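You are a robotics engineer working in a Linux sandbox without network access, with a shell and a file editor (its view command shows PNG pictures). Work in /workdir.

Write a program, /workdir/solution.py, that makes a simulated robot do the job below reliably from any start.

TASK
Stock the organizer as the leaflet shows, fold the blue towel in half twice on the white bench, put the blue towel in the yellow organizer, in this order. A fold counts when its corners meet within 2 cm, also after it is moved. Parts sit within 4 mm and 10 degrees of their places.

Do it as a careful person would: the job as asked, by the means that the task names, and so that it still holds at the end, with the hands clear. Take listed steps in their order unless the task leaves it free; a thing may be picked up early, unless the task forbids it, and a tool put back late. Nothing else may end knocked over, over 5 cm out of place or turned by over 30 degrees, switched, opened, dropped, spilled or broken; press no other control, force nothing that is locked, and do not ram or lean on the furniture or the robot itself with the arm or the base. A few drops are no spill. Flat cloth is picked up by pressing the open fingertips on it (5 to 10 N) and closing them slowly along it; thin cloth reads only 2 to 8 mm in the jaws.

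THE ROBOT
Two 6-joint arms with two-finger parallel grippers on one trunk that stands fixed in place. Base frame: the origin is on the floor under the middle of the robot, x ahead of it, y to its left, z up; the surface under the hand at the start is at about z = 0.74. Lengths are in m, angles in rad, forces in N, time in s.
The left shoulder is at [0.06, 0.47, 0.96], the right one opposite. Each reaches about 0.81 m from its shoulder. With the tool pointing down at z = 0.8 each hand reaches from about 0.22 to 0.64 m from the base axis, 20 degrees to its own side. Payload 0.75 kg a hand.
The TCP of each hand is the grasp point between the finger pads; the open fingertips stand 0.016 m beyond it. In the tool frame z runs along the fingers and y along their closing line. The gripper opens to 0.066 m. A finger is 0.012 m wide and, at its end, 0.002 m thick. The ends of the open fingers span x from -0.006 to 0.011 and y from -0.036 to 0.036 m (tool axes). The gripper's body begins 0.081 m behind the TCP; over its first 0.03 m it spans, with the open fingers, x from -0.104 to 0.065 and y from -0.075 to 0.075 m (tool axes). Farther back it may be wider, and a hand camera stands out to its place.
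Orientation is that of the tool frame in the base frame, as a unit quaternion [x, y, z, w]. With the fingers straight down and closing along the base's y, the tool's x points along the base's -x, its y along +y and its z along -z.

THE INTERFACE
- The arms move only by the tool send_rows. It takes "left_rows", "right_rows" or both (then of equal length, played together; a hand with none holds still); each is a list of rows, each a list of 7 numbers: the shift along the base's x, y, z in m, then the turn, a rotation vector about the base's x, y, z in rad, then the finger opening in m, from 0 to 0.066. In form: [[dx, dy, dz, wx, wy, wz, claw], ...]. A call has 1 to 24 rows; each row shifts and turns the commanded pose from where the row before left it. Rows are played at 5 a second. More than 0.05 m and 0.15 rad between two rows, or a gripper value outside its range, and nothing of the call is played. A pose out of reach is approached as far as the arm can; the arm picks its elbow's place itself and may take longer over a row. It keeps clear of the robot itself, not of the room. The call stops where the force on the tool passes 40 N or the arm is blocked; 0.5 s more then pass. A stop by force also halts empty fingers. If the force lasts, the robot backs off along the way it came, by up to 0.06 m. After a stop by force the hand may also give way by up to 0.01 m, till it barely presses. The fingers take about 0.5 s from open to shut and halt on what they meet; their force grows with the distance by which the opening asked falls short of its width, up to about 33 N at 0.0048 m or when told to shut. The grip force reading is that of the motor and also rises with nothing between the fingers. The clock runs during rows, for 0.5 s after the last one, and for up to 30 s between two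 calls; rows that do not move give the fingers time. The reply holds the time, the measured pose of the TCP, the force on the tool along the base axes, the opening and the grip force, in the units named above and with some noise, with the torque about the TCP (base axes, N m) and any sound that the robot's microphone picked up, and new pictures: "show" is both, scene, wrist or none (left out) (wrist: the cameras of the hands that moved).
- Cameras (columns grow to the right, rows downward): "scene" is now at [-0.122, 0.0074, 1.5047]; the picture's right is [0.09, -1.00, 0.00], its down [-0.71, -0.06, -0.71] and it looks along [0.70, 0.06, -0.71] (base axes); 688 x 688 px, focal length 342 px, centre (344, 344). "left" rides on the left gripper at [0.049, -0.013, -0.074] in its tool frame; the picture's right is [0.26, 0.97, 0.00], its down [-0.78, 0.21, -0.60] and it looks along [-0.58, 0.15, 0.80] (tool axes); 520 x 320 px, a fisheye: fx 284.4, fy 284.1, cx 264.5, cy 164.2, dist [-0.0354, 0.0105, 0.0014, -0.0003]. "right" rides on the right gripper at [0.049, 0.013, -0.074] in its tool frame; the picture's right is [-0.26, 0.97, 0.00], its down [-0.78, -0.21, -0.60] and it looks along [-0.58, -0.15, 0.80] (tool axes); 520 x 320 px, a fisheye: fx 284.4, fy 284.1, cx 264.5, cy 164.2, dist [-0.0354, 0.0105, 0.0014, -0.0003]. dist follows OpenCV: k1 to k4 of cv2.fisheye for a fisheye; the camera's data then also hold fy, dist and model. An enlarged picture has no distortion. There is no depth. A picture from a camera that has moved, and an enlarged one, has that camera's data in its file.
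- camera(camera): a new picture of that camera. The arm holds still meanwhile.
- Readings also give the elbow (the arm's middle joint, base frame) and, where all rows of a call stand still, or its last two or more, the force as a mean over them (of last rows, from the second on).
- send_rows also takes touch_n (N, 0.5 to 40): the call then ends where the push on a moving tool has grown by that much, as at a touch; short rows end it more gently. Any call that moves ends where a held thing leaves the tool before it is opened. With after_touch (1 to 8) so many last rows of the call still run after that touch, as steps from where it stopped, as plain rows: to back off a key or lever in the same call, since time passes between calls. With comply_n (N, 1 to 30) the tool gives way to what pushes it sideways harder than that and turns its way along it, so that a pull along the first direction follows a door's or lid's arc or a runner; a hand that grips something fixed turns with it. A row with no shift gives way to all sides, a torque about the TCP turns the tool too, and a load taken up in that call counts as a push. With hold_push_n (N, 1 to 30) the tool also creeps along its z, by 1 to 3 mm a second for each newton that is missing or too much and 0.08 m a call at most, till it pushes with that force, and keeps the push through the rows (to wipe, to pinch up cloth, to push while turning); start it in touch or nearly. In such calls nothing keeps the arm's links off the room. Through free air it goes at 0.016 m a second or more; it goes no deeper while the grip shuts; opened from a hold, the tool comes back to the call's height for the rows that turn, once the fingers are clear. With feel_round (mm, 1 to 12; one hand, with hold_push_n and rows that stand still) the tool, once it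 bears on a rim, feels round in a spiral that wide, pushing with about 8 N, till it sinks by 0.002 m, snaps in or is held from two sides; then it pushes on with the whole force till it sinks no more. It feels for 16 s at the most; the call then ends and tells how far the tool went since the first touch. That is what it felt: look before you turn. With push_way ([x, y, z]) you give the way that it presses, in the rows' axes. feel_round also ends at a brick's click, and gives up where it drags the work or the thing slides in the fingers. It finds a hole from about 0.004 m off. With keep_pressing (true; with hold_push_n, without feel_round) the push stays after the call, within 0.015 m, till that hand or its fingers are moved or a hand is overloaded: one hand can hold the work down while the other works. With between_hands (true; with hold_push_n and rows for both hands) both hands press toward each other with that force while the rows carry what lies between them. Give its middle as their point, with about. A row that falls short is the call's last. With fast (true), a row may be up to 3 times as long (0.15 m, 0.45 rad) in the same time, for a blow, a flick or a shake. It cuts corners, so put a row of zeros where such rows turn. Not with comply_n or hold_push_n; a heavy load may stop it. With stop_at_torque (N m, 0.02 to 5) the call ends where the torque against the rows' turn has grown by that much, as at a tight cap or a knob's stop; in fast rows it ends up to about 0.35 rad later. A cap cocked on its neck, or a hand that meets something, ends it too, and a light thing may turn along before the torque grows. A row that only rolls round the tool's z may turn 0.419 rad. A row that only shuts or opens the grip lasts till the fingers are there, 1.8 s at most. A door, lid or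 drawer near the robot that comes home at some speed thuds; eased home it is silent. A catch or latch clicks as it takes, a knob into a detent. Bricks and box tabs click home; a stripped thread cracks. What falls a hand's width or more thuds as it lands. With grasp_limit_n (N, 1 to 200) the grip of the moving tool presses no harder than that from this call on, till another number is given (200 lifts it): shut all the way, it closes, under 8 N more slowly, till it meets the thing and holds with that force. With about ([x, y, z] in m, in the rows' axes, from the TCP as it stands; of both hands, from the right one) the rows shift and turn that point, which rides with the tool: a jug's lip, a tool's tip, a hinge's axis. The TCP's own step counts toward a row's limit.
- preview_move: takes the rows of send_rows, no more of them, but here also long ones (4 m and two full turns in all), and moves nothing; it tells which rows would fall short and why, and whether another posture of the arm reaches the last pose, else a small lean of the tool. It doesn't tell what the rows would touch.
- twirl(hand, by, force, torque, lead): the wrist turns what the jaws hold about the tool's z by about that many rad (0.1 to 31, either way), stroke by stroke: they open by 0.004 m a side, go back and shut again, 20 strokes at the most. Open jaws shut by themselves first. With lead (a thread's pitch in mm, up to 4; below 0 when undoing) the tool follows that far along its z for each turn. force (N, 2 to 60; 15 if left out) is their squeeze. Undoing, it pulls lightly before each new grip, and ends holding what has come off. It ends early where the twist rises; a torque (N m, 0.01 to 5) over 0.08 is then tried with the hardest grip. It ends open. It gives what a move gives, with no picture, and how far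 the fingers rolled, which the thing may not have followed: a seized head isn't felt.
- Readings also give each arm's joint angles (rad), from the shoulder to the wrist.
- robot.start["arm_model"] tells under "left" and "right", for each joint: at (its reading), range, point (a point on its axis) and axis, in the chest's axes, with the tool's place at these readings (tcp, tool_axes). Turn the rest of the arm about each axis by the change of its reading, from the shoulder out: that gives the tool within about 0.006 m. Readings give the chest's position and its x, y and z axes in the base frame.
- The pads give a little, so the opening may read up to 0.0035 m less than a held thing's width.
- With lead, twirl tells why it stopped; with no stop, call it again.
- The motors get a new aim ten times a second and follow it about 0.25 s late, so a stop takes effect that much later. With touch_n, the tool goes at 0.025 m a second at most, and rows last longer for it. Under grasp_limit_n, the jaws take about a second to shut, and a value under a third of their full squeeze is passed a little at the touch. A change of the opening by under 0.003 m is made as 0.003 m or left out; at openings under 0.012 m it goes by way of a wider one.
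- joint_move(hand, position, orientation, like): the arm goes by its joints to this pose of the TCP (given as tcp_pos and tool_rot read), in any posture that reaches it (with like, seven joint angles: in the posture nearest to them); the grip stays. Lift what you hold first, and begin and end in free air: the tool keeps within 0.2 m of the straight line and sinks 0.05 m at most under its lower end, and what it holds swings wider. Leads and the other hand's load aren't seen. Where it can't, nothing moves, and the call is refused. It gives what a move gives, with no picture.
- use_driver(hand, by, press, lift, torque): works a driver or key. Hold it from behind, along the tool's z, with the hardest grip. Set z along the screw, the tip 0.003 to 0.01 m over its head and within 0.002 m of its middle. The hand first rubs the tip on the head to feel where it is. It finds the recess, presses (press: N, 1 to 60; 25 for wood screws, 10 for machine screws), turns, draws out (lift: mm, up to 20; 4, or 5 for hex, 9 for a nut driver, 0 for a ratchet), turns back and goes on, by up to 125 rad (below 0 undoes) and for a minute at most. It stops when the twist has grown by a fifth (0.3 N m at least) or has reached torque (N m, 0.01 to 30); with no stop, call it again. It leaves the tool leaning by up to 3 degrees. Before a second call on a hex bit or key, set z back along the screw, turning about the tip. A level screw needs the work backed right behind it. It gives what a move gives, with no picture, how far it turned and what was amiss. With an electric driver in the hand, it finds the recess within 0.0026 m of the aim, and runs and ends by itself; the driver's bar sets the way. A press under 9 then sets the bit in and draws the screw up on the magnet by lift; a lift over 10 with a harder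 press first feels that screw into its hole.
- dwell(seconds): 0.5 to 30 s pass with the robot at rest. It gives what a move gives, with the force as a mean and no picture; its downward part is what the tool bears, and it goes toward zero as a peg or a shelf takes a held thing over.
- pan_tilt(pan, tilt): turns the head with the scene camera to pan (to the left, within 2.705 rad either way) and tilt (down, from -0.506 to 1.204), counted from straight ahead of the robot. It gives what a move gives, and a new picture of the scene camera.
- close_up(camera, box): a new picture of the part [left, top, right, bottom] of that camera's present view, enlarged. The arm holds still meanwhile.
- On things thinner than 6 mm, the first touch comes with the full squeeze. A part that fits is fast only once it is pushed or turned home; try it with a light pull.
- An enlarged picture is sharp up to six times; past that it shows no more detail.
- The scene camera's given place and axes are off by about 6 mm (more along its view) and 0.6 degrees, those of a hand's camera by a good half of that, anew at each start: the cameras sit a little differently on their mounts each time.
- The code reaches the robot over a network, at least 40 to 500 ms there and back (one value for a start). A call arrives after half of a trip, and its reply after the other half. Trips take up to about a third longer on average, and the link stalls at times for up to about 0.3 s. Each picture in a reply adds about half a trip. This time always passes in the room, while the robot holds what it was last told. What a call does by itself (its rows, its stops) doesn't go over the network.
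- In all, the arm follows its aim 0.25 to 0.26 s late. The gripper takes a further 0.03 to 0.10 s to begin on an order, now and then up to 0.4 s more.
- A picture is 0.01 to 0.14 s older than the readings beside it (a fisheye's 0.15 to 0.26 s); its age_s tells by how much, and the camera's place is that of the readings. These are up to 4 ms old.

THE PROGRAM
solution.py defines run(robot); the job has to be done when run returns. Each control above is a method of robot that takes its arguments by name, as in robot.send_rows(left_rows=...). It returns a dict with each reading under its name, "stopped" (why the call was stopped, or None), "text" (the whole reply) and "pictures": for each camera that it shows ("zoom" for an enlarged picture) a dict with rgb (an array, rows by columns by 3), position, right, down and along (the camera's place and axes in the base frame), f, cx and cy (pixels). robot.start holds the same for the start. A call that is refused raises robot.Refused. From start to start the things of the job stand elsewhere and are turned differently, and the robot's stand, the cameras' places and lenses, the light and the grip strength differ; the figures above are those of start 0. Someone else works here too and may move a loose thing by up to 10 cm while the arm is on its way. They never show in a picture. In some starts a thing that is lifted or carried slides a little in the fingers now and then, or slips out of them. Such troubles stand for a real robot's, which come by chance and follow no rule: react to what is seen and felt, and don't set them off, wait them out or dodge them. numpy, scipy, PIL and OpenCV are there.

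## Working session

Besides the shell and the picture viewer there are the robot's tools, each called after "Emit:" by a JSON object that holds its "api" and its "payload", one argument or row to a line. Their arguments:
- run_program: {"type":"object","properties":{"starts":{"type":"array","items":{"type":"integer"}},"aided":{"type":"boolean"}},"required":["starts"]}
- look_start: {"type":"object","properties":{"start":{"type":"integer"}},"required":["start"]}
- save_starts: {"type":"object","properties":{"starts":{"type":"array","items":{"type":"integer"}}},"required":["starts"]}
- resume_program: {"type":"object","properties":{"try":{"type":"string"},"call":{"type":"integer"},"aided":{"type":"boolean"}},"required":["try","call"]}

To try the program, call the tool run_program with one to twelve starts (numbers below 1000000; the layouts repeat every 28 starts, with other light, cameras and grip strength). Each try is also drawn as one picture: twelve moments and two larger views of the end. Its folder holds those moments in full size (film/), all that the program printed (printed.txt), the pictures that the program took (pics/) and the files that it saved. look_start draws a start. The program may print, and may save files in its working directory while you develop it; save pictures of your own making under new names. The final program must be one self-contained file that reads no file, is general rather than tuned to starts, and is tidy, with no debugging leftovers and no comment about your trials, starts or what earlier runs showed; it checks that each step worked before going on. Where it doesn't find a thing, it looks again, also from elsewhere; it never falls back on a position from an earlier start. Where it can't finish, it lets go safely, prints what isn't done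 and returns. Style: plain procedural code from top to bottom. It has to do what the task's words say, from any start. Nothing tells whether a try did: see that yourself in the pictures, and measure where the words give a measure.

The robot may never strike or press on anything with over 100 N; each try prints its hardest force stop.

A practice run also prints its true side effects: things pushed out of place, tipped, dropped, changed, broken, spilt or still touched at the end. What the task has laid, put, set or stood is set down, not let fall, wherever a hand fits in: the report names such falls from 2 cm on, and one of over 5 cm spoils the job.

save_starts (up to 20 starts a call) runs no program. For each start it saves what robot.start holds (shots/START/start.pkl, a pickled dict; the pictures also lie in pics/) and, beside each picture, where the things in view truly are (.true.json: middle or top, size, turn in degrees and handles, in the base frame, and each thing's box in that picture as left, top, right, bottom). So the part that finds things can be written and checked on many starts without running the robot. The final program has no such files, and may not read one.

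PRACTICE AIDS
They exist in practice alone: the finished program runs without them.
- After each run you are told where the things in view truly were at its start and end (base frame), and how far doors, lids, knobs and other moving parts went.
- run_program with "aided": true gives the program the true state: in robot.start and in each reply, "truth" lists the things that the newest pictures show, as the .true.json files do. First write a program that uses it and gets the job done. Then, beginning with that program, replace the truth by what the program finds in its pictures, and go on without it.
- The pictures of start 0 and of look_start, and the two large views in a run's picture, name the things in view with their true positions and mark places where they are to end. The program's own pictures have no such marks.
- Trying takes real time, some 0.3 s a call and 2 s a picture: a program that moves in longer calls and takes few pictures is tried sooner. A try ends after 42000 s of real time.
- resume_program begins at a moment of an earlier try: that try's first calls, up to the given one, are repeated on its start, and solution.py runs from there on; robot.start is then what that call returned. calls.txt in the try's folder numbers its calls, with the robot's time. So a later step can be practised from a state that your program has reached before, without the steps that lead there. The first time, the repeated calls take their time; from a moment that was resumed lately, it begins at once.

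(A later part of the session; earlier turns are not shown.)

```bash
cd /workdir; bash dev/sum.sh 122 2>&1 | cut -c1-900 | head -80; cat dev/sum.sh; ls runs | tail -30
```

```text
== 1
0:drag0.00@39 1:pair0.26@78 2:laid@123 3:pair0.77@135 4:laid@182 6:laid@235 7:fold@248 L1-/[9] [F1 True] seed0.0502] seed0.0023] L2-/13 [F2 12 True] 11:staged@383 [IN True True 26] 14:hang0.00@430 16:hang0.00@467 19:laid@577 20:fold@592 L1-/[9] [F1 True] seed0.0502] seed0.0019] L2-/231 [F2 238 False] 24:hang0.00@714 27:laid@840 28:fold@860 L1-/[10] [F1 True] seed0.0502] seed0.0053] L2-/12 [F2 12 True] 32:staged@997 [IN True True 12] 
== 4
0:drag0.00@25 1:drag0.18@61 2:pair0.24@91 3:laid@138 5:laid@177 6:fold@184 L1-/[10] [F1 True] seed0.0496] seed0.0034] L2-/8 [F2 9 True] 10:staged@319 [IN True True 7] 12:hang0.00@349 14:hang0.00@388 16:laid@446 17:hang0.08@458 20:laid@573 21:pair0.66@588 22:laid@638 23:pair0.42@652 24:laid@697 25:pair0.87@711 26:laid@761 27:pair0.65@776 28:laid@820 29:fold@834 L1-/[118] [F1 False] 31:pair0.73@876 32:laid@920 34:laid@987 35:hang0.09@997 38:laid@1110 39:fold@1126 L1-/[9] [F1 True] seed0.0498] seed0.0033] L2-/23 [F2 26 False] 43:hang0.00@1247 [GIVEUP time limit ] 
== 6
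0:drag0.00@41 1:pair0.29@77 2:laid@130 3:pull0.00@156 4:fold@160 L1-/[6] [F1 True] seed0.05] seed0.005] L2-/8 [F2 13 True] 8:staged@308 [IN False False 71] 17:hang0.00@396 19:hang0.00@435 22:laid@537 23:pair0.37@553 24:laid@601 25:hang0.11@616 28:laid@731 29:pull0.20@762 30:pull0.19@778 31:drag0.00@783 32:pair0.61@812 33:pair0.28@832 34:pair0.13@853 35:laid@918 36:pull0.00@942 37:fold@946 L1-/[20] [F1 False] 39:pair0.64@991 40:laid@1034 41:hang0.00@1041 44:laid@1154 45:pull0.00@1182 46:pull0.00@1198 47:drag0.00@1203 48:drag0.00@1228 49:pair0.12@1258 [GIVEUP time limit ] 
== 8
0:drag0.00@53 1:pair0.33@96 2:laid@145 3:fold@158 L1-/[6] [F1 True] seed0.0497] seed0.0039] L2-/11 [F2 12 True] 7:staged@285 [IN True True 9] 9:hang0.00@313 11:hang0.07@374 13:laid@431 14:hang0.04@444 17:laid@550 18:pair0.92@564 19:laid@612 20:fold@623 L1-/[14] [F1 True] seed0.0499] seed0.0047] L2-/20 [F2 20 True] 24:staged@756 [IN True True 18] 26:hang0.00@784 28:hang0.00@817 30:hang0.00@859 32:hang0.00@897 35:laid@1000 36:fold@1012 L1-/[42] [F1 False] 38:pair0.60@1057 39:laid@1117 40:fold@1131 L1-/[11] [F1 True] seed0.0499] seed0.0023] L2-/39 [F2 40 False] 44:hang0.00@1241 [GIVEUP time limit ] 
== 9
0:drag0.00@44 1:pair0.40@82 2:laid@131 4:laid@197 5:pull0.00@230 6:pair0.75@234 7:laid@279 8:pull0.00@306 9:pull0.00@322 10:pair0.55@326 11:laid@376 12:pull0.00@401 13:drag0.00@405 14:hang0.00@436 17:laid@543 18:drag0.21@554 19:drag0.00@583 20:pull0.00@626 21:hang0.00@629 24:laid@743 25:pull0.00@770 26:pair0.37@774 27:laid@822 28:pull0.00@848 29:pull0.00@863 30:drag0.00@867 31:drag0.00@892 32:hang0.00@921 38:laid@1160 39:hang0.09@1174 [GIVEUP time limit ] 
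== 11
0:drag0.00@28 1:pair0.56@59 2:laid@107 4:laid@153 5:pair0.33@167 6:laid@220 8:laid@297 9:pair0.32@308 10:laid@354 11:fold@368 L1-/[8] [F1 True] seed0.0498] seed0.0061] L2-/13 [F2 13 False] 15:hang0.00@489 18:laid@625 19:fold@640 L1-/[15] [F1 True] seed0.0498] seed0.0027] L2-/16 [F2 16 False] 23:hang0.00@761 26:laid@874 27:drag0.18@894 28:drag0.00@924 29:pair0.36@955 30:laid@1027 32:laid@1073 33:drag0.00@1086 34:drag0.00@1121 35:hang0.18@1152 38:laid@1257 [GIVEUP time limit ] 
== 13
0:drag0.00@55 1:pair0.21@91 2:laid@144 3:drag0.00@159 4:drag0.00@191 5:pair0.19@221 6:hang0.08@242 8:hang0.00@302 10:hang0.14@342 12:hang0.15@386 14:hang0.00@432 16:hang0.03@476 18:hang0.00@523 21:laid@633 22:fold@648 L1-/[39] [F1 False] 24:pair0.84@690 25:laid@763 26:drag0.00@774 27:pull0.00@817 28:pair0.39@821 29:laid@866 31:laid@910 32:fold@929 L1-/[10] [F1 True] seed0.0501] seed0.0045] L2-/16 [F2 18 True] 36:staged@1072 [IN True True 15] 
== 15
0:drag0.00@50 1:pair0.45@85 2:laid@133 6:laid@234 7:hang0.00@246 10:laid@352 11:pair0.58@364 12:laid@410 13:fold@425 L1-/[8] [F1 True] seed0.0496] seed0.0037] L2-/11 [F2 11 True] 17:staged@548 [IN True True 11] 19:hang0.00@576 21:hang0.00@623 23:hang0.00@655 25:hang0.00@694 27:hang0.09@728 29:hang0.18@768 31:hang0.24@807 33:hang0.07@840 35:hang0.06@878 37:hang0.25@916 39:hang0.22@957 41:laid@1014 42:hang0.15@1025 46:laid@1181 47:pair0.31@1193 48:laid@1241 49:pair0.49@1259 [GIVEUP time limit ] 
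== 20
0:drag0.00@25 1:pair0.22@56 2:laid@102 3:fold@113 L1-/[9] [F1 True] seed0.0506] seed0.0022] L2-/183 [F2 184 False] 7:hang0.00@221 10:laid@338 11:pull0.00@363 12:pair0.51@368 13:laid@411 14:fold@423 L1-/[12] [F1 True] seed0.0496] seed0.0045] L2-/233 [F2 233 False] 18:hang0.00@536 21:laid@648 22:pull0.00@671 23:fold@674 L1-/[20] [F1 False] 25:pair0.73@715 26:laid@770 27:fold@783 L1-/[18] [F1 False] 29:pair0.44@820 30:laid@856 31:fold@864 L1-/[15] [F1 True] seed0.0506] seed0.0018] L2-/38 [F2 38 False] 35:hang0.00@968 37:hang0.00@997 39:laid@1044 40:hang0.16@1056 44:laid@1164 45:fold@1177 L1-/[13] [F1 True] seed0.0506] [GIVEUP time limit ] 
== 21
0:drag0.00@54 1:pair0.25@86 2:drag0.07@148 3:drag0.00@173 4:pair0.12@204 5:laid@243 6:pull0.00@267 7:pull0.00@281 8:pair0.56@286 9:laid@330 10:pull0.00@354 11:pair0.79@359 12:laid@404 13:pull0.00@428 14:pull0.00@442 15:hang0.39@446 18:laid@561 19:pair0.77@576 20:laid@618 21:pair0.93@634 22:laid@678 26:laid@769 27:pull0.00@792 28:pair0.93@796 29:laid@844 30:pull0.00@868 31:fold@871 L1-/[4] [F1 True] seed0.0496] seed0.0072] L2-/63 [F2 62 False] 35:hang0.00@980 37:laid@1060 38:pair0.31@1073 39:laid@1124 40:pull0.13@1150 41:drag0.11@1153 42:drag0.00@1188 43:hang0.00@1214 [GIVEUP time limit ] 
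== 24
0:pull0.20@41 1:pull0.30@59 2:pair0.64@63 3:laid@138 7:laid@280 8:fold@296 L1-/[13] [F1 True] seed0.0496] seed0.0076] L2-/44 [F2 44 True] 12:staged@430 [IN True True 14] 14:hang0.00@460 16:hang0.07@500 19:laid@608 20:fold@624 L1-/[17] [F1 False] 22:pair0.64@666 23:laid@736 24:fold@749 L1-/[22] [F1 False] 26:hang0.00@792 29:laid@906 30:pair0.49@922 31:laid@972 32:fold@983 L1-/[15] [F1 True] seed0.0498] seed0.0029] L2-/53 [F2 53 True] 36:staged@1121 [IN True True 40] 
== 26
0:drag0.00@38 1:pair0.26@72 2:laid@114 3:pair0.32@130 4:laid@176 5:pair0.91@188 6:laid@237 7:pair0.28@251 8:laid@293 9:hang0.15@303 11:hang0.09@345 13:laid@406 14:hang0.08@418 18:laid@559 19:fold@571 L1-/[14] [F1 True] seed0.0505] seed0.0019] L2-/37 [F2 37 False] 23:hang0.00@683 25:hang0.00@742 28:laid@842 29:fold@857 L1-/[15] [F1 False] 31:pair0.51@899 32:laid@966 33:drag0.24@981 34:pair0.39@1010 35:laid@1052 36:fold@1063 L1-/[12] [F1 True] seed0.0505] seed0.0019] L2-/35 [F2 34 False] 40:hang0.00@1177 [GIVEUP time limit ] 
#!/bin/bash
for d in $(ls -d /workdir/runs/$1_start* | sort -V); do echo "== ${d##*start}"; grep -E " TOP |FOLD|IN |GIVEUP|LAID|  seed " $d/log.txt | awk '{ if ($2=="TOP") {if ($4!="end" && $4!="F1" && $4!="F2" && $4!="turned" && $4!="T") printf "%s:%s%s@%s ", $3,$4,($4 ~ /pair|hang|pull|drag/ ? $5 : ""),$1} else if ($2=="FOLD1") printf "[F1 %s] ", $NF; else if ($2=="FOLD2") printf "[F2 %s %s] ", $4, $NF; else if ($2=="LAID") printf "L%s%s/%s ", $3,$4,($3==2?$6:$5); else if ($2=="seed") printf "seed%s ", $NF; else printf "[%s %s %s %s] ", $2,$3,$4,$6 } END {print ""}'; done
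120_start21
120_start24
120_start3
120_start5
120_start6
120_start7
121_start118
121_start149
121_start189
121_start220
121_start231
121_start263
121_start300
121_start309
121_start340
121_start379
121_start409
121_start446
122_start1
122_start11
122_start13
122_start15
122_start20
122_start21
122_start24
122_start26
122_start4
122_start6
122_start8
122_start9
```

```bash
cd /workdir/dev; cat p1_core.py
```

```text
import cv2
import numpy as np
from scipy.optimize import least_squares
from scipy.spatial import cKDTree
from scipy.spatial.transform import Rotation

# ---------------------------------------------------------------- the robot and the bench

BENCH = 0.74
SHOULDER = {'left': np.array([0.06, 0.47, 0.96]), 'right': np.array([0.06, -0.47, 0.96])}
SIDE = {'left': 1, 'right': -1}
UPPER_ARM, BEND, FOREARM, HAND = np.hypot(0.0595, 0.3), np.arctan2(0.0595, 0.3), 0.3, 0.1998
REACH = 0.59                 # the farthest that the wrist is sent from the shoulder
TIP = 0.016                  # the fingertips beyond the TCP
OPEN = 0.066
DOWN = np.diag([-1.0, 1.0, -1.0])
UP = np.array([0.0, 0.0, 1.0])

# What is known of each arm (readings, friction state, calibration) and of the scene camera.
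ARM = {hand: {'slack': np.zeros(6), 'grip': OPEN, 'error': np.zeros(14)} for hand in SHOULDER}
SCENE = {'error': np.zeros(6)}


class GiveUp(Exception):
    """A step can't be finished."""


# ---------------------------------------------------------------- geometry

def rot(vector):
    return Rotation.from_rotvec(vector).as_matrix()


def rot_y(angle):
    return rot(np.multiply.outer(angle, [0, 1, 0]).reshape(-1, 3)).reshape(np.shape(angle) + (3, 3))


def rot_z(angle):
    return rot(np.multiply.outer(angle, [0, 0, 1]).reshape(-1, 3)).reshape(np.shape(angle) + (3, 3))


def norm(vectors):
    return np.linalg.norm(vectors, axis=-1)


def unit(vectors):
    return vectors / np.maximum(norm(vectors), 1e-12)[..., None]


def wrap(angle):
    return (angle + np.pi) % (2 * np.pi) - np.pi


def bearing(vector):
    return np.arctan2(vector[1], vector[0])


def heading(angle):
    return np.array([np.cos(angle), np.sin(angle)])


def at(point, z):
    return np.array([point[0], point[1], z])


def tool(yaw, tilt=0.0):
    """Fingers down, closing across the heading yaw, their tips tilted toward that heading."""
    return rot_z(yaw) @ rot_y(-tilt) @ DOWN


def turn_between(a, b):
    return Rotation.from_matrix(b @ a.T).as_rotvec()


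def yaw_of(hand, pose):
    """The hand's yaw, counted so that it lies within the wrist's range round the arm's own bearing."""
    outward = bearing(pose[0] - HAND * pose[1][:, 2] - SHOULDER[hand])
    return outward + wrap(bearing(pose[1][:, 1]) - np.pi / 2 - outward)


def line(hand, start, end, step=0.035, turn=0.13):
    """Poses between two poses, without the first, with the wrist going straight."""
    wrist, swing = start[0] - HAND * start[1][:, 2], yaw_of(hand, end) - yaw_of(hand, start)
    shift, lean = end[0] - HAND * end[1][:, 2] - wrist, turn_between(start[1], rot_z(-swing) @ end[1])
    count = max(1, int(np.ceil(max(norm(end[0] - start[0]) / step, np.hypot(swing, norm(lean)) / turn))))
    shares = np.arange(1, count + 1) / count
    turned = rot_z(swing * shares) @ rot(np.outer(shares, lean)) @ start[1]
    return list(zip(wrist + np.outer(shares, shift) + HAND * turned[..., 2], turned))


# ---------------------------------------------------------------- the arm's model

def forward(hand, q):
    upper = rot_z(q[0]) @ rot_y(q[1])
    fore = upper @ rot_y(q[2])
    axes = fore @ rot_z(q[3]) @ rot_y(q[4]) @ rot_z(q[5])
    return SHOULDER[hand] + upper @ [0.0595, 0, 0.3] + FOREARM * fore[:, 2] + HAND * axes[:, 2], axes


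def inverse(hand, position, axes):
    """The joint angles for a pose, or for many."""
    wrist = position - HAND * axes[..., 2] - SHOULDER[hand]
    fold = np.arccos(np.clip((norm(wrist) ** 2 - UPPER_ARM ** 2 - FOREARM ** 2) / (2 * UPPER_ARM * FOREARM), -1, 1))
    waist = np.arctan2(wrist[..., 1], wrist[..., 0])
    pitch = (np.arctan2(norm(wrist[..., :2]), wrist[..., 2]) + fold
             - np.arctan2(FOREARM * np.sin(fold), UPPER_ARM + FOREARM * np.cos(fold)))
    rest = np.swapaxes(rot_z(waist) @ rot_y(pitch), -1, -2) @ axes
    return np.stack([waist, pitch - fold - BEND, fold + BEND, np.arctan2(rest[..., 1, 2], rest[..., 0, 2]),
                     np.arccos(np.clip(rest[..., 2, 2], -1, 1)), np.arctan2(rest[..., 2, 1], -rest[..., 2, 0])], -1)


def reaches(hand, position, axes, reach=REACH):
    span = norm(position - HAND * axes[..., 2] - SHOULDER[hand])
    q = np.abs(inverse(hand, position, axes))
    return (0.16 < span) & (span < reach) & (q[..., 3] < 1.6) & (0.25 < q[..., 4]) & (q[..., 4] < 2.08) & (q[..., 5] < 2.9)


def joint_error(q, error):
    """How far the joints truly are from their readings: an offset each, and a sag under the arm's weight."""
    upper, fore, hand = np.sin([q[1] + BEND, q[1] + q[2], q[1] + q[2] + q[4]])
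    sag = error[12:14] * [(upper + 0.7 * fore + 0.15 * hand) / 1.5 - 0.8, fore + 0.2 * hand - 1]
    return error[:6] + [0, sag[0], sag[1], 0, 0, 0]


def true_pose(hand, read, error):
    q = inverse(hand, *read)
    return forward(hand, q + joint_error(q, error))


def read_joints(hand, pose):
    """The joint readings at which the tool truly has this pose."""
    q, error = inverse(hand, *pose), ARM[hand]['error']
    return q - joint_error(q - joint_error(q, error), error)


def lead(q, slack):
    """How far the command has to run ahead of the joints, slack being the way (-1 to 1) they last went."""
    out = UPPER_ARM * np.sin(q[1] + BEND) + FOREARM * np.sin(q[1] + q[2]) + HAND * np.sin(q[1] + q[2] + q[4])
    band = np.array([0.002, np.interp(out, [0.3, 0.4, 0.55], [0.013, 0.016, 0.02]), 0.007, 0.002, 0.002, 0.001])
    return slack * band + [0, np.interp(out, [0.35, 0.55], [0, -0.016]), 0, 0, 0, 0]


def tcp(hand):
    return true_pose(hand, ARM[hand]['read'], ARM[hand]['error'])


# ---------------------------------------------------------------- cameras

def given_camera(picture):
    camera = dict(picture, pos=np.array(picture['position']))
    camera['axes'] = np.column_stack([picture['right'], picture['down'], picture['along']])
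    return camera


def scene_camera(picture, error):
    camera = given_camera(picture)
    camera.update(pos=camera['pos'] + error[:3], axes=rot(error[3:]) @ camera['axes'])
    return camera


def hand_camera(picture, hand, read, error):
    camera = given_camera(picture)
    position, axes = true_pose(hand, read, error)
    camera.update(pos=position + axes @ ((camera['pos'] - read[0]) @ read[1] + error[6:9]),
                  axes=axes @ rot(error[9:12]) @ read[1].T @ camera['axes'])
    return camera


def lens(camera, angle):
    return 1 + sum(k * angle ** (2 * i + 2) for i, k in enumerate(camera['dist']))


def project(camera, points):
    local = (points - camera['pos']) @ camera['axes']
    if 'dist' in camera:
        radius = np.maximum(norm(local[..., :2]), 1e-9)
        angle = np.arctan2(radius, local[..., 2])
        scale = angle * lens(camera, angle) / radius
    else:
        scale = 1 / np.maximum(local[..., 2], 1e-6)
    return local[..., :2] * scale[..., None] * [camera['f'], camera.get('fy', camera['f'])] + [camera['cx'], camera['cy']]


def rays(camera, pixels):
    flat = (np.asarray(pixels) - [camera['cx'], camera['cy']]) / [camera['f'], camera.get('fy', camera['f'])]
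    depth = np.ones(flat.shape[:-1])
    if 'dist' in camera:
        angle = bent = np.maximum(norm(flat), 1e-9)
        for _ in range(6):
            angle = bent / lens(camera, angle)
        depth = bent / np.tan(angle)
    return unit(np.concatenate([flat, depth[..., None]], -1)) @ camera['axes'].T


def on_level(origin, directions, z=BENCH):
    return origin + directions * ((z - origin[2]) / np.minimum(directions[..., 2], -0.05))[..., None]


def sample(camera, points, image=None, outside=0):
    """The picture's values where these points (a grid) appear in it."""
    pixels = project(camera, points).astype(np.float32)
    return cv2.remap(camera['rgb'] if image is None else image, pixels[..., 0], pixels[..., 1], cv2.INTER_LINEAR,
                     borderValue=outside)


def level_grid(middle, half, pitch, z=BENCH):
    steps = np.arange(-half, half, pitch)
    return np.stack(np.broadcast_arrays(middle[0] + steps[:, None], middle[1] + steps[None], z), -1)


def box_around(camera, points):
    pixels = project(camera, np.asarray(points))
    size = camera['rgb'].shape[1::-1]
    low, high = np.clip(pixels.min(0), 0, np.subtract(size, 12)), np.clip(pixels.max(0), 12, size)
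    return [int(low[0]), int(low[1]), int(max(high[0], low[0] + 12)), int(max(high[1], low[1] + 12))]


def scene_zoom(robot, middle, half):
    """An enlarged picture of the scene camera round a point."""
    camera = scene_camera(SCENE['picture'], SCENE['error'])
    corners = [middle + half * (a * camera['axes'][:, 0] + b * camera['axes'][:, 1]) for a in (-1, 1) for b in (-1, 1)]
    picture = note(robot.close_up(camera='scene', box=box_around(camera, corners)))['pictures']['zoom']
    return scene_camera(picture, SCENE['error'])


def hand_view(robot, hand):
    """A picture of the hand's camera, once the arm has come to rest."""
    picture = hold_still(robot, hand, [ARM[hand]['grip']], show='wrist')['pictures'][hand]
    return hand_camera(picture, hand, ARM[hand]['read'], ARM[hand]['error'])


def mounted(camera, pose):
    """A hand's camera in the tool's axes."""
    return dict(camera, pos=(camera['pos'] - pose[0]) @ pose[1], axes=pose[1].T @ camera['axes'])


def covered(camera, clouds, margin=0):
    """The pixels that the hulls of these clouds of points cover."""
    mask = np.zeros(camera['rgb'].shape[:2], np.uint8)
    for cloud in clouds:
        cv2.fillConvexPoly(mask, cv2.convexHull(np.clip(project(camera, cloud), -2000, 3000).round().astype(np.int32)), 1)
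    return cv2.dilate(mask, np.ones((2 * margin + 1,) * 2))


# ---------------------------------------------------------------- moving

def note(reply):
    for hand, arm in ARM.items():
        if hand + '_tcp_pos' in reply:
            arm['read'] = np.array(reply[hand + '_tcp_pos']), Rotation.from_quat(reply[hand + '_tool_rot']).as_matrix()
            arm['width'] = reply[hand + '_grip_width']
            arm['force'] = np.array(reply[hand + '_wrist_force'])
    return reply


def send(robot, commands, grips, **options):
    """Plays each hand's list of command poses, the first of which is where its command stands."""
    rows = {hand: [] for hand in commands}
    for k in range(1, len(next(iter(commands.values())))):
        steps = {hand: np.r_[poses[k][0] - poses[k - 1][0], turn_between(poses[k - 1][1], poses[k][1])]
                 for hand, poses in commands.items()}
        parts = int(max(max(norm(s[:3]) / 0.049, norm(s[3:]) / 0.147) for s in steps.values())) + 1
        for hand, step in steps.items():
            rows[hand] += [[*map(float, step / parts), float(grips[hand][k - 1])]] * parts
    count = len(next(iter(rows.values())))
    for first in range(0, count, 24):
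        asked = {hand + '_rows': rows[hand][first:first + 24] for hand in rows}
        asked.update({name: value for name, value in options.items() if name != 'show' or first + 24 >= count})
        reply = note(robot.send_rows(**asked))
        for hand in rows:
            ARM[hand]['grip'] = asked[hand + '_rows'][-1][6]
        if reply['stopped']:
            break
    return reply


def follow(robot, paths, grip=None, **options):
    """Moves each hand through its true poses, with the command leading the joints by their friction."""
    count = max(map(len, paths.values()))
    commands, grips = {}, {}
    for hand, path in paths.items():
        arm = ARM[hand]
        q = inverse(hand, *arm['read'])
        commands[hand] = [forward(hand, q + lead(q, arm['slack']))]
        for pose in path + path[-1:] * (count - len(path)):
            before, q = q, read_joints(hand, pose)
            arm['slack'] = np.clip(arm['slack'] + (q - before) / 0.0015, -1, 1)
            commands[hand].append(forward(hand, q + lead(q, arm['slack'])))
        grips[hand] = np.broadcast_to(arm['grip'] if grip is None else grip, count)
    return send(robot, commands, grips, **options)


def move(robot, hand, position, axes, step=0.035, **options):
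    return follow(robot, {hand: line(hand, tcp(hand), (np.array(position, float), axes), step)}, **options)


def hold_still(robot, hand, grips, **options):
    """Rows that move only the fingers."""
    still = [ARM[hand]['read']] * (len(grips) + 1)
    return send(robot, {hand: still}, {hand: grips}, **options)


def parked(hand):
    """A pose in which the arm hides nothing of the bench from the scene camera."""
    return np.array([0.22, 0.72 * SIDE[hand], 1.02]), tool(0.7 * SIDE[hand])


# ---------------------------------------------------------------- calibration on the bench's scratches

def scratches(camera, middle, half):
    """The scratches near a point: for each its ray in the camera's axes, then numbers for its shade and direction."""
    grid = level_grid(middle, half, 0.001)
    colour = cv2.GaussianBlur(sample(camera, grid).astype(np.float32), (0, 0), 0.8) + 1
    grey = colour.mean(2)
    bare = (np.ptp(colour, axis=2) < 0.33 * colour.max(2)) & (colour[..., 2] < 1.12 * colour[..., 0]) & (grey > 20)
    if bare.sum() < 1000:
        return np.zeros((0, 6))
    bare &= grey > 0.42 * np.percentile(grey[bare], 85)
    bare &= camera['pos'][2] - BENCH > 0.5 * norm(grid - camera['pos'])
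    bare = cv2.erode(bare.astype(np.uint8), np.ones((7, 7)))
    contrast = np.log((grey + 0.5) / (cv2.medianBlur(np.clip(grey, 0, 255).astype(np.uint8), 17) + 1.0))
    found = []
    for shade, least in ((-1, 0.055), (1, 0.045)):
        _, labels, stats, _ = cv2.connectedComponentsWithStats((shade * contrast > least).astype(np.uint8))
        for label in np.flatnonzero((stats[:, 4] >= 10) & (stats[:, 4] < 250)):
            left, top, width, height = stats[label, :4]
            cells = tuple(np.add(np.nonzero(labels[top:top + height, left:left + width] == label), [[top], [left]]))
            weights = shade * contrast[cells]
            if not bare[cells].all() or weights.max() < 1.5 * least:
                continue
            spread, ways = np.linalg.eigh(np.cov(grid[cells][:, :2].T, aweights=weights))
            if spread[0] < 0.0016 ** 2:
                ray = unit((weights @ grid[cells] / weights.sum() - camera['pos']) @ camera['axes'])
                length = min(np.sqrt(12 * spread[1]), 0.015)
                found.append([*ray, 0.05 * shade, *(0.8 * length * heading(2 * bearing(ways[:, 1])))])
    return np.array(found).reshape(-1, 6)


def laid_out(camera, marks):
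    """The scratches' places on the bench, followed by their shades and directions."""
    return np.column_stack([on_level(camera['pos'], marks[:, :3] @ camera['axes'].T)[:, :2], marks[:, 3:]])


def finger_mask(pictures):
    """What stays dark in all of a hand's pictures."""
    grey = np.percentile([picture['rgb'].max(2) for picture in pictures], 70, axis=0).astype(np.float32)
    dark, light = np.percentile(grey, [12, 70])
    return cv2.GaussianBlur(grey, (0, 0), 0.6) < (dark + light) / 2


FINGER_CORNERS = np.array([[0.0072, -0.0334, TIP], [0.0072, 0.0334, TIP]])


def fingertip_pixels(camera, read, mask):
    """Where the outermost corners of the open fingers are in a hand's picture."""
    pixels, tips = np.column_stack([columns, rows]), []
    for corner in FINGER_CORNERS:
        tip, back = project(camera, read[0] + np.array([corner, corner - [0.003, 0, 0.02]]) @ read[1].T)
        near = pixels[norm(pixels - tip) < 28]
        if len(near) < 20:
            return None
        height = near @ unit(tip - back)
        tips.append(near[height > height.max() - 0.7].mean(0))
    return np.array(tips)


def rough_error(hand, views, tree):
    """The joint offsets for the turn of the hand that lays most of its scratches on the scene camera's."""
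    steps = np.radians(np.arange(-7.5, 7.6, 1.5))
    turns = Rotation.from_rotvec(np.stack(np.meshgrid(steps, steps, steps), -1).reshape(-1, 3)).as_matrix()
    score = np.zeros(len(turns))
    for picture, read, marks in views:
        camera, waist = given_camera(picture), rot_z(inverse(hand, *read)[0])
        turned = waist @ turns @ waist.T
        origins = (read[0] + turned @ (camera['pos'] - read[0]))[:, None]
        ways = np.einsum('tij,nj->tni', turned @ camera['axes'], marks[:, :3])
        places = (origins + ways * (BENCH - origins[..., 2:]) / ways[..., 2:])[..., :2]
        looks = np.broadcast_to(marks[:, 3:], (len(turns), len(marks), 3))
        score += np.exp(-0.5 * (tree.query(np.concatenate([places, looks], -1))[0] / 0.008) ** 2).sum(1)
    read = views[0][1]
    waist = rot_z(inverse(hand, *read)[0])
    best = waist @ turns[np.argmax(score)] @ waist.T
    return np.r_[inverse(hand, read[0], best @ read[1]) - inverse(hand, *read), np.zeros(8)]


def fit_errors(scene_marks, views, tips):
    """Fits the errors of the scene camera and of both arms. Returns them, and each hand's count of matches."""
    def errors(x):
        return {'scene': x[:6], 'left': x[6:20], 'right': x[20:]}

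    def mapped(x):
        return laid_out(scene_camera(SCENE['picture'], x[:6]), scene_marks)

    def seen(x):
        return np.vstack([laid_out(hand_camera(picture, hand, read, errors(x)[hand]), marks)
                          for hand in ARM for picture, read, marks in views[hand]])

    def misfit(x):
        parts = [((seen(x) - mapped(x)[nearest])[matched, :2] / 0.0012).ravel(), x / usual]
        for hand in ARM:
            if tips[hand] is not None:
                picture, read, _ = views[hand][0]
                position, axes = true_pose(hand, read, errors(x)[hand])
                corners = project(hand_camera(picture, hand, read, errors(x)[hand]), position + FINGER_CORNERS @ axes.T)
                parts.append((corners - tips[hand]).ravel() / 0.8)
        return np.concatenate(parts)

    usual = np.r_[[0.006] * 3, [0.008] * 3, np.tile([0.05] * 6 + [0.003] * 3 + [0.005] * 3 + [0.01] * 2, 2)]
    tree = cKDTree(mapped(np.zeros(6)))
    x = np.concatenate([np.zeros(6)] + [rough_error(hand, views[hand], tree) for hand in ARM])
    for gate in (0.02, 0.014, 0.01, 0.007, 0.006, 0.005):
        gaps, nearest = cKDTree(mapped(x)).query(seen(x))
        matched = gaps < gate
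        x = least_squares(misfit, x, loss='soft_l1', x_scale=usual, max_nfev=6).x
    close = norm((seen(x) - mapped(x)[nearest])[:, :2]) < 0.0015
    split = sum(len(marks) for _, _, marks in views['left'])
    return errors(x), {'left': close[:split].sum(), 'right': close[split:].sum()}


# Poses (x, y, z, yaw, tilt) from which the left and the right hand look at the bench.
SURVEY = [((0.36, 0.47, 0.93, 0.0, 0.0), (0.36, -0.36, 0.95, 0.0, 0.0)),
          ((0.52, 0.55, 0.92, 0.2, 0.0), (0.44, -0.16, 0.95, 0.8, 0.0)),
          ((0.66, 0.60, 0.92, 0.3, 0.5), (0.42, 0.03, 0.94, 0.9, 0.4)),
          ((0.76, 0.52, 0.90, 0.0, 0.7), (0.38, 0.12, 0.92, 1.5, 0.55)),
          ((0.58, 0.58, 0.93, 1.0, 0.0), (0.36, -0.02, 0.96, -0.4, 0.0)),
          ((0.41, 0.60, 0.92, 1.2, 0.0), (0.32, -0.18, 0.94, 2.2, 0.0)),
          ((0.52, 0.38, 0.96, -0.2, -0.35), (0.50, -0.22, 0.95, 1.6, 0.0)),
          ((0.59, 0.42, 0.92, -0.8, 0.0), (0.62, -0.26, 0.95, 0.4, 0.35)),
          ((0.67, 0.36, 0.94, -0.15, 0.45), (0.66, -0.42, 0.95, 0.0, 0.5)),
          ((0.52, 0.25, 0.93, 0.8, 0.0), (0.57, -0.38, 0.95, -0.8, 0.0)),
          ((0.42, 0.12, 0.94, -0.8, 0.0), (0.50, -0.38, 0.97, 0.2, -0.35)),
          ((0.42, -0.03, 0.94, -0.9, 0.4), (0.45, -0.45, 0.95, -1.4, 0.0)),
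          ((0.36, 0.30, 0.93, -1.6, 0.0), (0.38, -0.30, 0.95, 1.2, 0.0))]


def calibrate(robot):
    """Finds how far the arms and the cameras are from where they are read."""
    follow(robot, {hand: line(hand, tcp(hand), parked(hand), 0.045) for hand in ARM})
    SCENE['picture'] = note(robot.pan_tilt(pan=0.08, tilt=0.85))['pictures']['scene']
    SCENE['bench'] = [scene_zoom(robot, np.array([0.55, y, BENCH]), 0.31) for y in (0.5, 0.05, -0.38)]
    scene_marks = np.vstack([scratches(camera, (0.58, y), 0.38) for camera, y in zip(SCENE['bench'], (0.5, 0.05, -0.38))])
    views = {hand: [] for hand in ARM}
    for shift in ([0, 0, 0], [-0.03, 0.04, 0.02], [-0.05, 0, 0]):
        for poses in SURVEY:
            goals = {hand: (np.add(pose[:3], shift), tool(*pose[3:])) for hand, pose in zip(ARM, poses)}
            follow(robot, {hand: line(hand, tcp(hand), goals[hand], 0.045) for hand in ARM})
            pictures = send(robot, {hand: [ARM[hand]['read']] * 2 for hand in ARM}, {hand: [OPEN] for hand in ARM},
                            show='wrist')['pictures']
            for hand in ARM:
                camera = given_camera(pictures[hand])
                marks = scratches(camera, camera['pos'] + 0.15 * camera['axes'][:, 2], 0.36)
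                views[hand].append((pictures[hand], ARM[hand]['read'], marks))
        tips = {}
        for hand in ARM:
            ARM[hand]['fingers'] = finger_mask([view[0] for view in views[hand]])
            tips[hand] = fingertip_pixels(given_camera(views[hand][0][0]), views[hand][0][1], ARM[hand]['fingers'])
        errors, matches = fit_errors(scene_marks, views, tips)
        if min(matches.values()) >= 30:
            break
    else:
        raise GiveUp('the hands could not be located over the bench')
    SCENE['error'] = errors['scene']
    SCENE['bench'] = [scene_camera(camera, SCENE['error']) for camera in SCENE['bench']]
    for hand in ARM:
        ARM[hand]['error'] = errors[hand]
        ARM[hand]['camera'] = mounted(hand_view(robot, hand), tcp(hand))
    return {hand: [hand_camera(picture, hand, read, errors[hand]) for picture, read, _ in views[hand]] for hand in ARM}
```

```bash
cd /workdir; cat dev/mm.py; cat dev/tops.py; ls runs/122_start1 | head -80 | tr '\n' ' '; awk '$1>355 && $1<432' runs/122_start1/log.txt | cut -c1-260
```

```text
import os
# mm.py RUN cols size pattern... : montage of raw dumps, e.g. 0:hang_s 4:half:1
import sys,glob,pickle,cv2,numpy as np
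sys.path.insert(0,'/workdir/dev')
exec(open('/workdir/dev/p1_core.py').read())
run,cols,size=sys.argv[1],int(sys.argv[2]),int(sys.argv[3]); ims=[]
for spec in sys.argv[4:]:
    s,tag,*k=spec.split(':'); F=sorted(glob.glob(f'/workdir/runs/{run}_start{s}/w*_{tag}.pkl')) if not tag.isdigit() else [f'/workdir/runs/{run}_start{s}/top{int(tag):02d}.pkl']
    for i,f in enumerate(F):
        if k and str(i) not in k[0].split(','): continue
        D=pickle.load(open(f,'rb')); c=D['cam']; im=c['rgb'][...,::-1].copy(); sc=size/max(im.shape[:2])
        im=cv2.resize(im,None,fx=sc,fy=sc,interpolation=cv2.INTER_AREA)
        if D.get('tc') is not None:
            for j,p in enumerate(D['tc']):
                u=tuple(int(v) for v in project(c,p)*sc); cv2.circle(im,u,2,(0,0,255),1); cv2.putText(im,str(j),(u[0]+3,u[1]),0,0.4,(0,0,255),1)
        cv2.putText(im,f'{s} {tag} {i}',(3,14),0,0.5,(0,255,0),1); ims.append(im)
H=max(i.shape[0] for i in ims); ims=[cv2.copyMakeBorder(i,0,H-i.shape[0],0,size-i.shape[1],0) for i in ims]
ims+=[ims[0]*0]*(-len(ims)%cols)
cv2.imwrite('/workdir/view/a.png',np.vstack([np.hstack(ims[i:i+cols]) for i in range(0,len(ims),cols)]))
import sys,glob,cv2,numpy as np
# tops.py run size cols start:first-last ...
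run,size,mc=sys.argv[1],int(sys.argv[2]),int(sys.argv[3]); rows=[]
for spec in sys.argv[4:]:
    s,*r=spec.split(':'); F=sorted(glob.glob(f'runs/{run}_start{s}/top*.png'))
    if r: a,b=map(int,r[0].split('-')); F=F[a:b+1]
    ims=[cv2.putText(cv2.resize(cv2.imread(f),(size,size),interpolation=cv2.INTER_AREA),s+'.'+f[-6:-4],(int(size*.13),int(size*.26)),0,0.45,(0,0,200),1) for f in F]
    rows+=[i[int(size*.2):int(size*.98),int(size*.12):int(size*.98)] if len(r) else i for i in ims]
rows=[rows[i:i+mc] for i in range(0,len(rows),mc)]
n=max(map(len,rows))
cv2.imwrite('view/a.png',np.vstack([np.hstack(r+[r[0]*0]*(n-len(r))) for r in rows]))
calls.txt film film.png log.txt pics printed.txt solution.py top00.pkl top00.png top01.pkl top01.png top02.pkl top02.png top03.pkl top03.png top04.pkl top04.png top05.pkl top05.png top06.pkl top06.png top07.pkl top07.png top08.pkl top08.png top09.pkl top09.png top10.pkl top10.png top11.pkl top11.png top12.pkl top12.png top13.pkl top13.png top14.pkl top14.png top15.pkl top15.png top16.pkl top16.png top17.pkl top17.png top18.pkl top18.png top19.pkl top19.png top20.pkl top20.png top21.pkl top21.png top22.pkl top22.png top23.pkl top23.png top24.pkl top24.png top25.pkl top25.png top26.pkl top26.png top27.pkl top27.png top28.pkl top28.png top29.pkl top29.png top30.pkl top30.png top31.pkl top31.png top32.pkl top32.png top33.pkl top33.png w000_taut.pkl w001_taut.pkl w002_taut.pkl w003_pinched1_s.pkl w004_landed1_s.pkl 356 LAID 2 - MAX 13 1-0[-10,-4,8] 2-0[-11,6,1] 3-0[-6,-3,0] 1-2[1,-10,7] 1-3[-4,-1,8] 2-3[-5,9,1] [125] [126]
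356    landed2 [305, 178, 741, 296, 174, 749, 294, 184, 742, 299, 175, 741] [] 1-0[-9,-4,8] 2-0[-11,6,1] 3-0[-6,-3,0] 1-2[2,-10,7] 1-3[-3,-1,8] 2-3[-5,9,1]
365    fit 0.1485 0.1665 ([173, 158, 158, 153], [7, 2, 0, 3], [1], [295, 9])
365    stack 3 [0.002 0.004]
365 TOP 10 F2 0.26 [303, 173, 741, 295, 170, 750, 292, 178, 741, 297, 170, 741]
365 FOLD2 MAX 12 1-0[-8,-3,9] 2-0[-11,5,0] 3-0[-6,-3,0] 1-2[3,-8,9] 3-2[5,-8,0] 1-3[-2,0,9] True
373     down ([0, -1, -1], [-9, -4, 0])
377    shoved left [3, -5, 2] [-20, -1, -2] [-12.8  11.2  17.5]
383   TURNED 1-0[-5,7,9] 2-0[3,11,0] 3-0[-4,5,0] 1-2[-8,-4,9] 3-2[-7,-6,0] 1-3[-1,2,9] (array([0.4992, 0.0021]), 0.17442701756954193, 0.1539899855852127, np.float64(0.21059344129489407))
383 TOP 11 staged 0.26 [566, 82, 741, 561, 89, 750, 569, 93, 741, 562, 87, 741]
388    crease -0.004500000000000025 0.02 0.2
390     down ([1, 2, 0], [2, -6, -4])
393     rubbed ([516, -46, 743], 0.0076)
394     closed ('right', 0.0053, 'c0[50,133,-2]')
395    T1 [562, 87, 741, 561, 90, 750, 566, 97, 741, 558, 92, 741] [0.0049] 1-0[-1,3,9] 2-0[4,10,0] 3-0[-4,5,0] 1-2[-5,-7,9] 3-2[-8,-5,0] 1-3[3,-2,9]
404    T3 [615, -193, 745, 615, -191, 754, 620, -186, 746, 613, -190, 746] [0.0034] 1-0[0,2,9] 2-0[5,7,1] 3-0[-2,3,1] 1-2[-5,-5,8] 3-2[-7,-4,0] 1-3[2,-1,8]
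410   SLOW 6.3 time: 410.3 | left_tcp_pos: [0.2975, 0.6072, 0.9347] | left_tool_rot: [-0.174, 0.985, -0.006, 0.0] | left_wrist_force: [-2.1, -1.3, 1.3] | left_mean force: [-2.23, -1.82, 0.87] | left_moment: [0.07, -0.01, -0.01] | left_grip_width: 0.0654 | left
417 TOP 12 T 0.26 [615, -193, 745, 615, -190, 754, 620, -185, 746, 613, -190, 746]
417 PUT 1-0[0,3,9] 2-0[5,8,1] 3-0[-2,3,1] 1-2[-5,-5,8] 3-2[-7,-5,0] 1-3[2,0,8] (array([ 0.5331, -0.2634]), 0.17315128445625305, 0.15606379508972168, np.float64(3.119780032681499)) [7]
423     down ([3, 0, -2], [3, -4, -2])
425    shoved right [13, -6, 2] [5, -39, 6] [17.7  3.   6.4]
430 TOP 13 T 0.28 [615, -193, 745, 599, -173, 753, 606, -173, 747, 613, -190, 745]
430 PUT 1-0[-16,20,8] 2-0[-9,20,2] 3-0[-2,3,0] 1-2[-7,0,6] 1-3[-14,17,8] 2-3[-7,17,2] (array([ 0.5335, -0.25  ]), 0.18900001049041748, 0.15399999916553497, np.float64(0.0)) [2]
430    stack 2 [0.008 0.017]
430 IN True True MAX 26
430 LOOK area 0.26
430 TOP 14 hang 0.00 0.28 [615, -193, 745, 599, -173, 753, 606, -173, 747, 613, -190, 745]
430    pinch right effort 0.20 c2[2,5,5]
```

```bash
cd /workdir; cat dev/b.sh; cat dev/base.py | head -220
```

```text
#!/bin/bash
# b.sh expfile... : build solution.py from the parts + dev helpers + experiment
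cd /workdir; cat dev/p[0-8]_*.py dev/x_*.py > solution.py; for f in "$@"; do cat dev/$f >> solution.py; done
import numpy as np, pickle, time
from scipy.spatial.transform import Rotation as Rot
SH={'left':np.array([0.06,0.47,0.96]),'right':np.array([0.06,-0.47,0.96])}
def rz(a): c,s=np.cos(a),np.sin(a); return np.array([[c,-s,0],[s,c,0],[0,0,1.]])
def ry(a): c,s=np.cos(a),np.sin(a); return np.array([[c,0,s],[0,1,0],[-s,0,c]])
UP=np.hypot(0.0595,0.3); BEND=np.arctan2(0.0595,0.3)
def fk(side,q):
    R1=rz(q[0])@ry(q[1]); R2=R1@ry(q[2]); R=R2@rz(q[3])@ry(q[4])@rz(q[5])
    return SH[side]+R1@[0.0595,0,0.3]+R2@[0,0,0.3]+R@[0,0,0.1998],R
def ik(side,p,R):
    w=p-R[:,2]*0.1998-SH[side]; r=np.hypot(w[0],w[1]); d=np.linalg.norm(w)
    c=(d*d-UP*UP-0.09)/(2*UP*0.3)
    e=np.arccos(np.clip(c,-1,1))
    q0=np.arctan2(w[1],w[0]); q1=np.arctan2(r,w[2])-np.arctan2(0.3*np.sin(e),UP+0.3*np.cos(e))-BEND; q2=e+BEND
    M=(rz(q0)@ry(q1+q2)).T@R
    return np.array([q0,q1,q2,np.arctan2(M[1,2],M[0,2]),np.arccos(np.clip(M[2,2],-1,1)),np.arctan2(M[2,1],-M[2,0])])
DOWN=np.diag([-1.,1,-1])
def pose(r,side): return np.array(r[side+'_tcp_pos']),Rot.from_quat(r[side+'_tool_rot']).as_matrix()
def row(a,b,g): return [*(b[0]-a[0]),*Rot.from_matrix(b[1]@a[1].T).as_rotvec(),g]
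def line(a,b,n):
    w=Rot.from_matrix(b[1]@a[1].T).as_rotvec()
    return [(a[0]+(b[0]-a[0])*k/n,Rot.from_rotvec(w*k/n).as_matrix()@a[1]) for k in range(1,n+1)]
def nrows(a,b,v=0.04): return max(1,int(np.ceil(max(np.linalg.norm(b[0]-a[0])/v,Rot.from_matrix(b[1]@a[1].T).magnitude()/0.14))))
```

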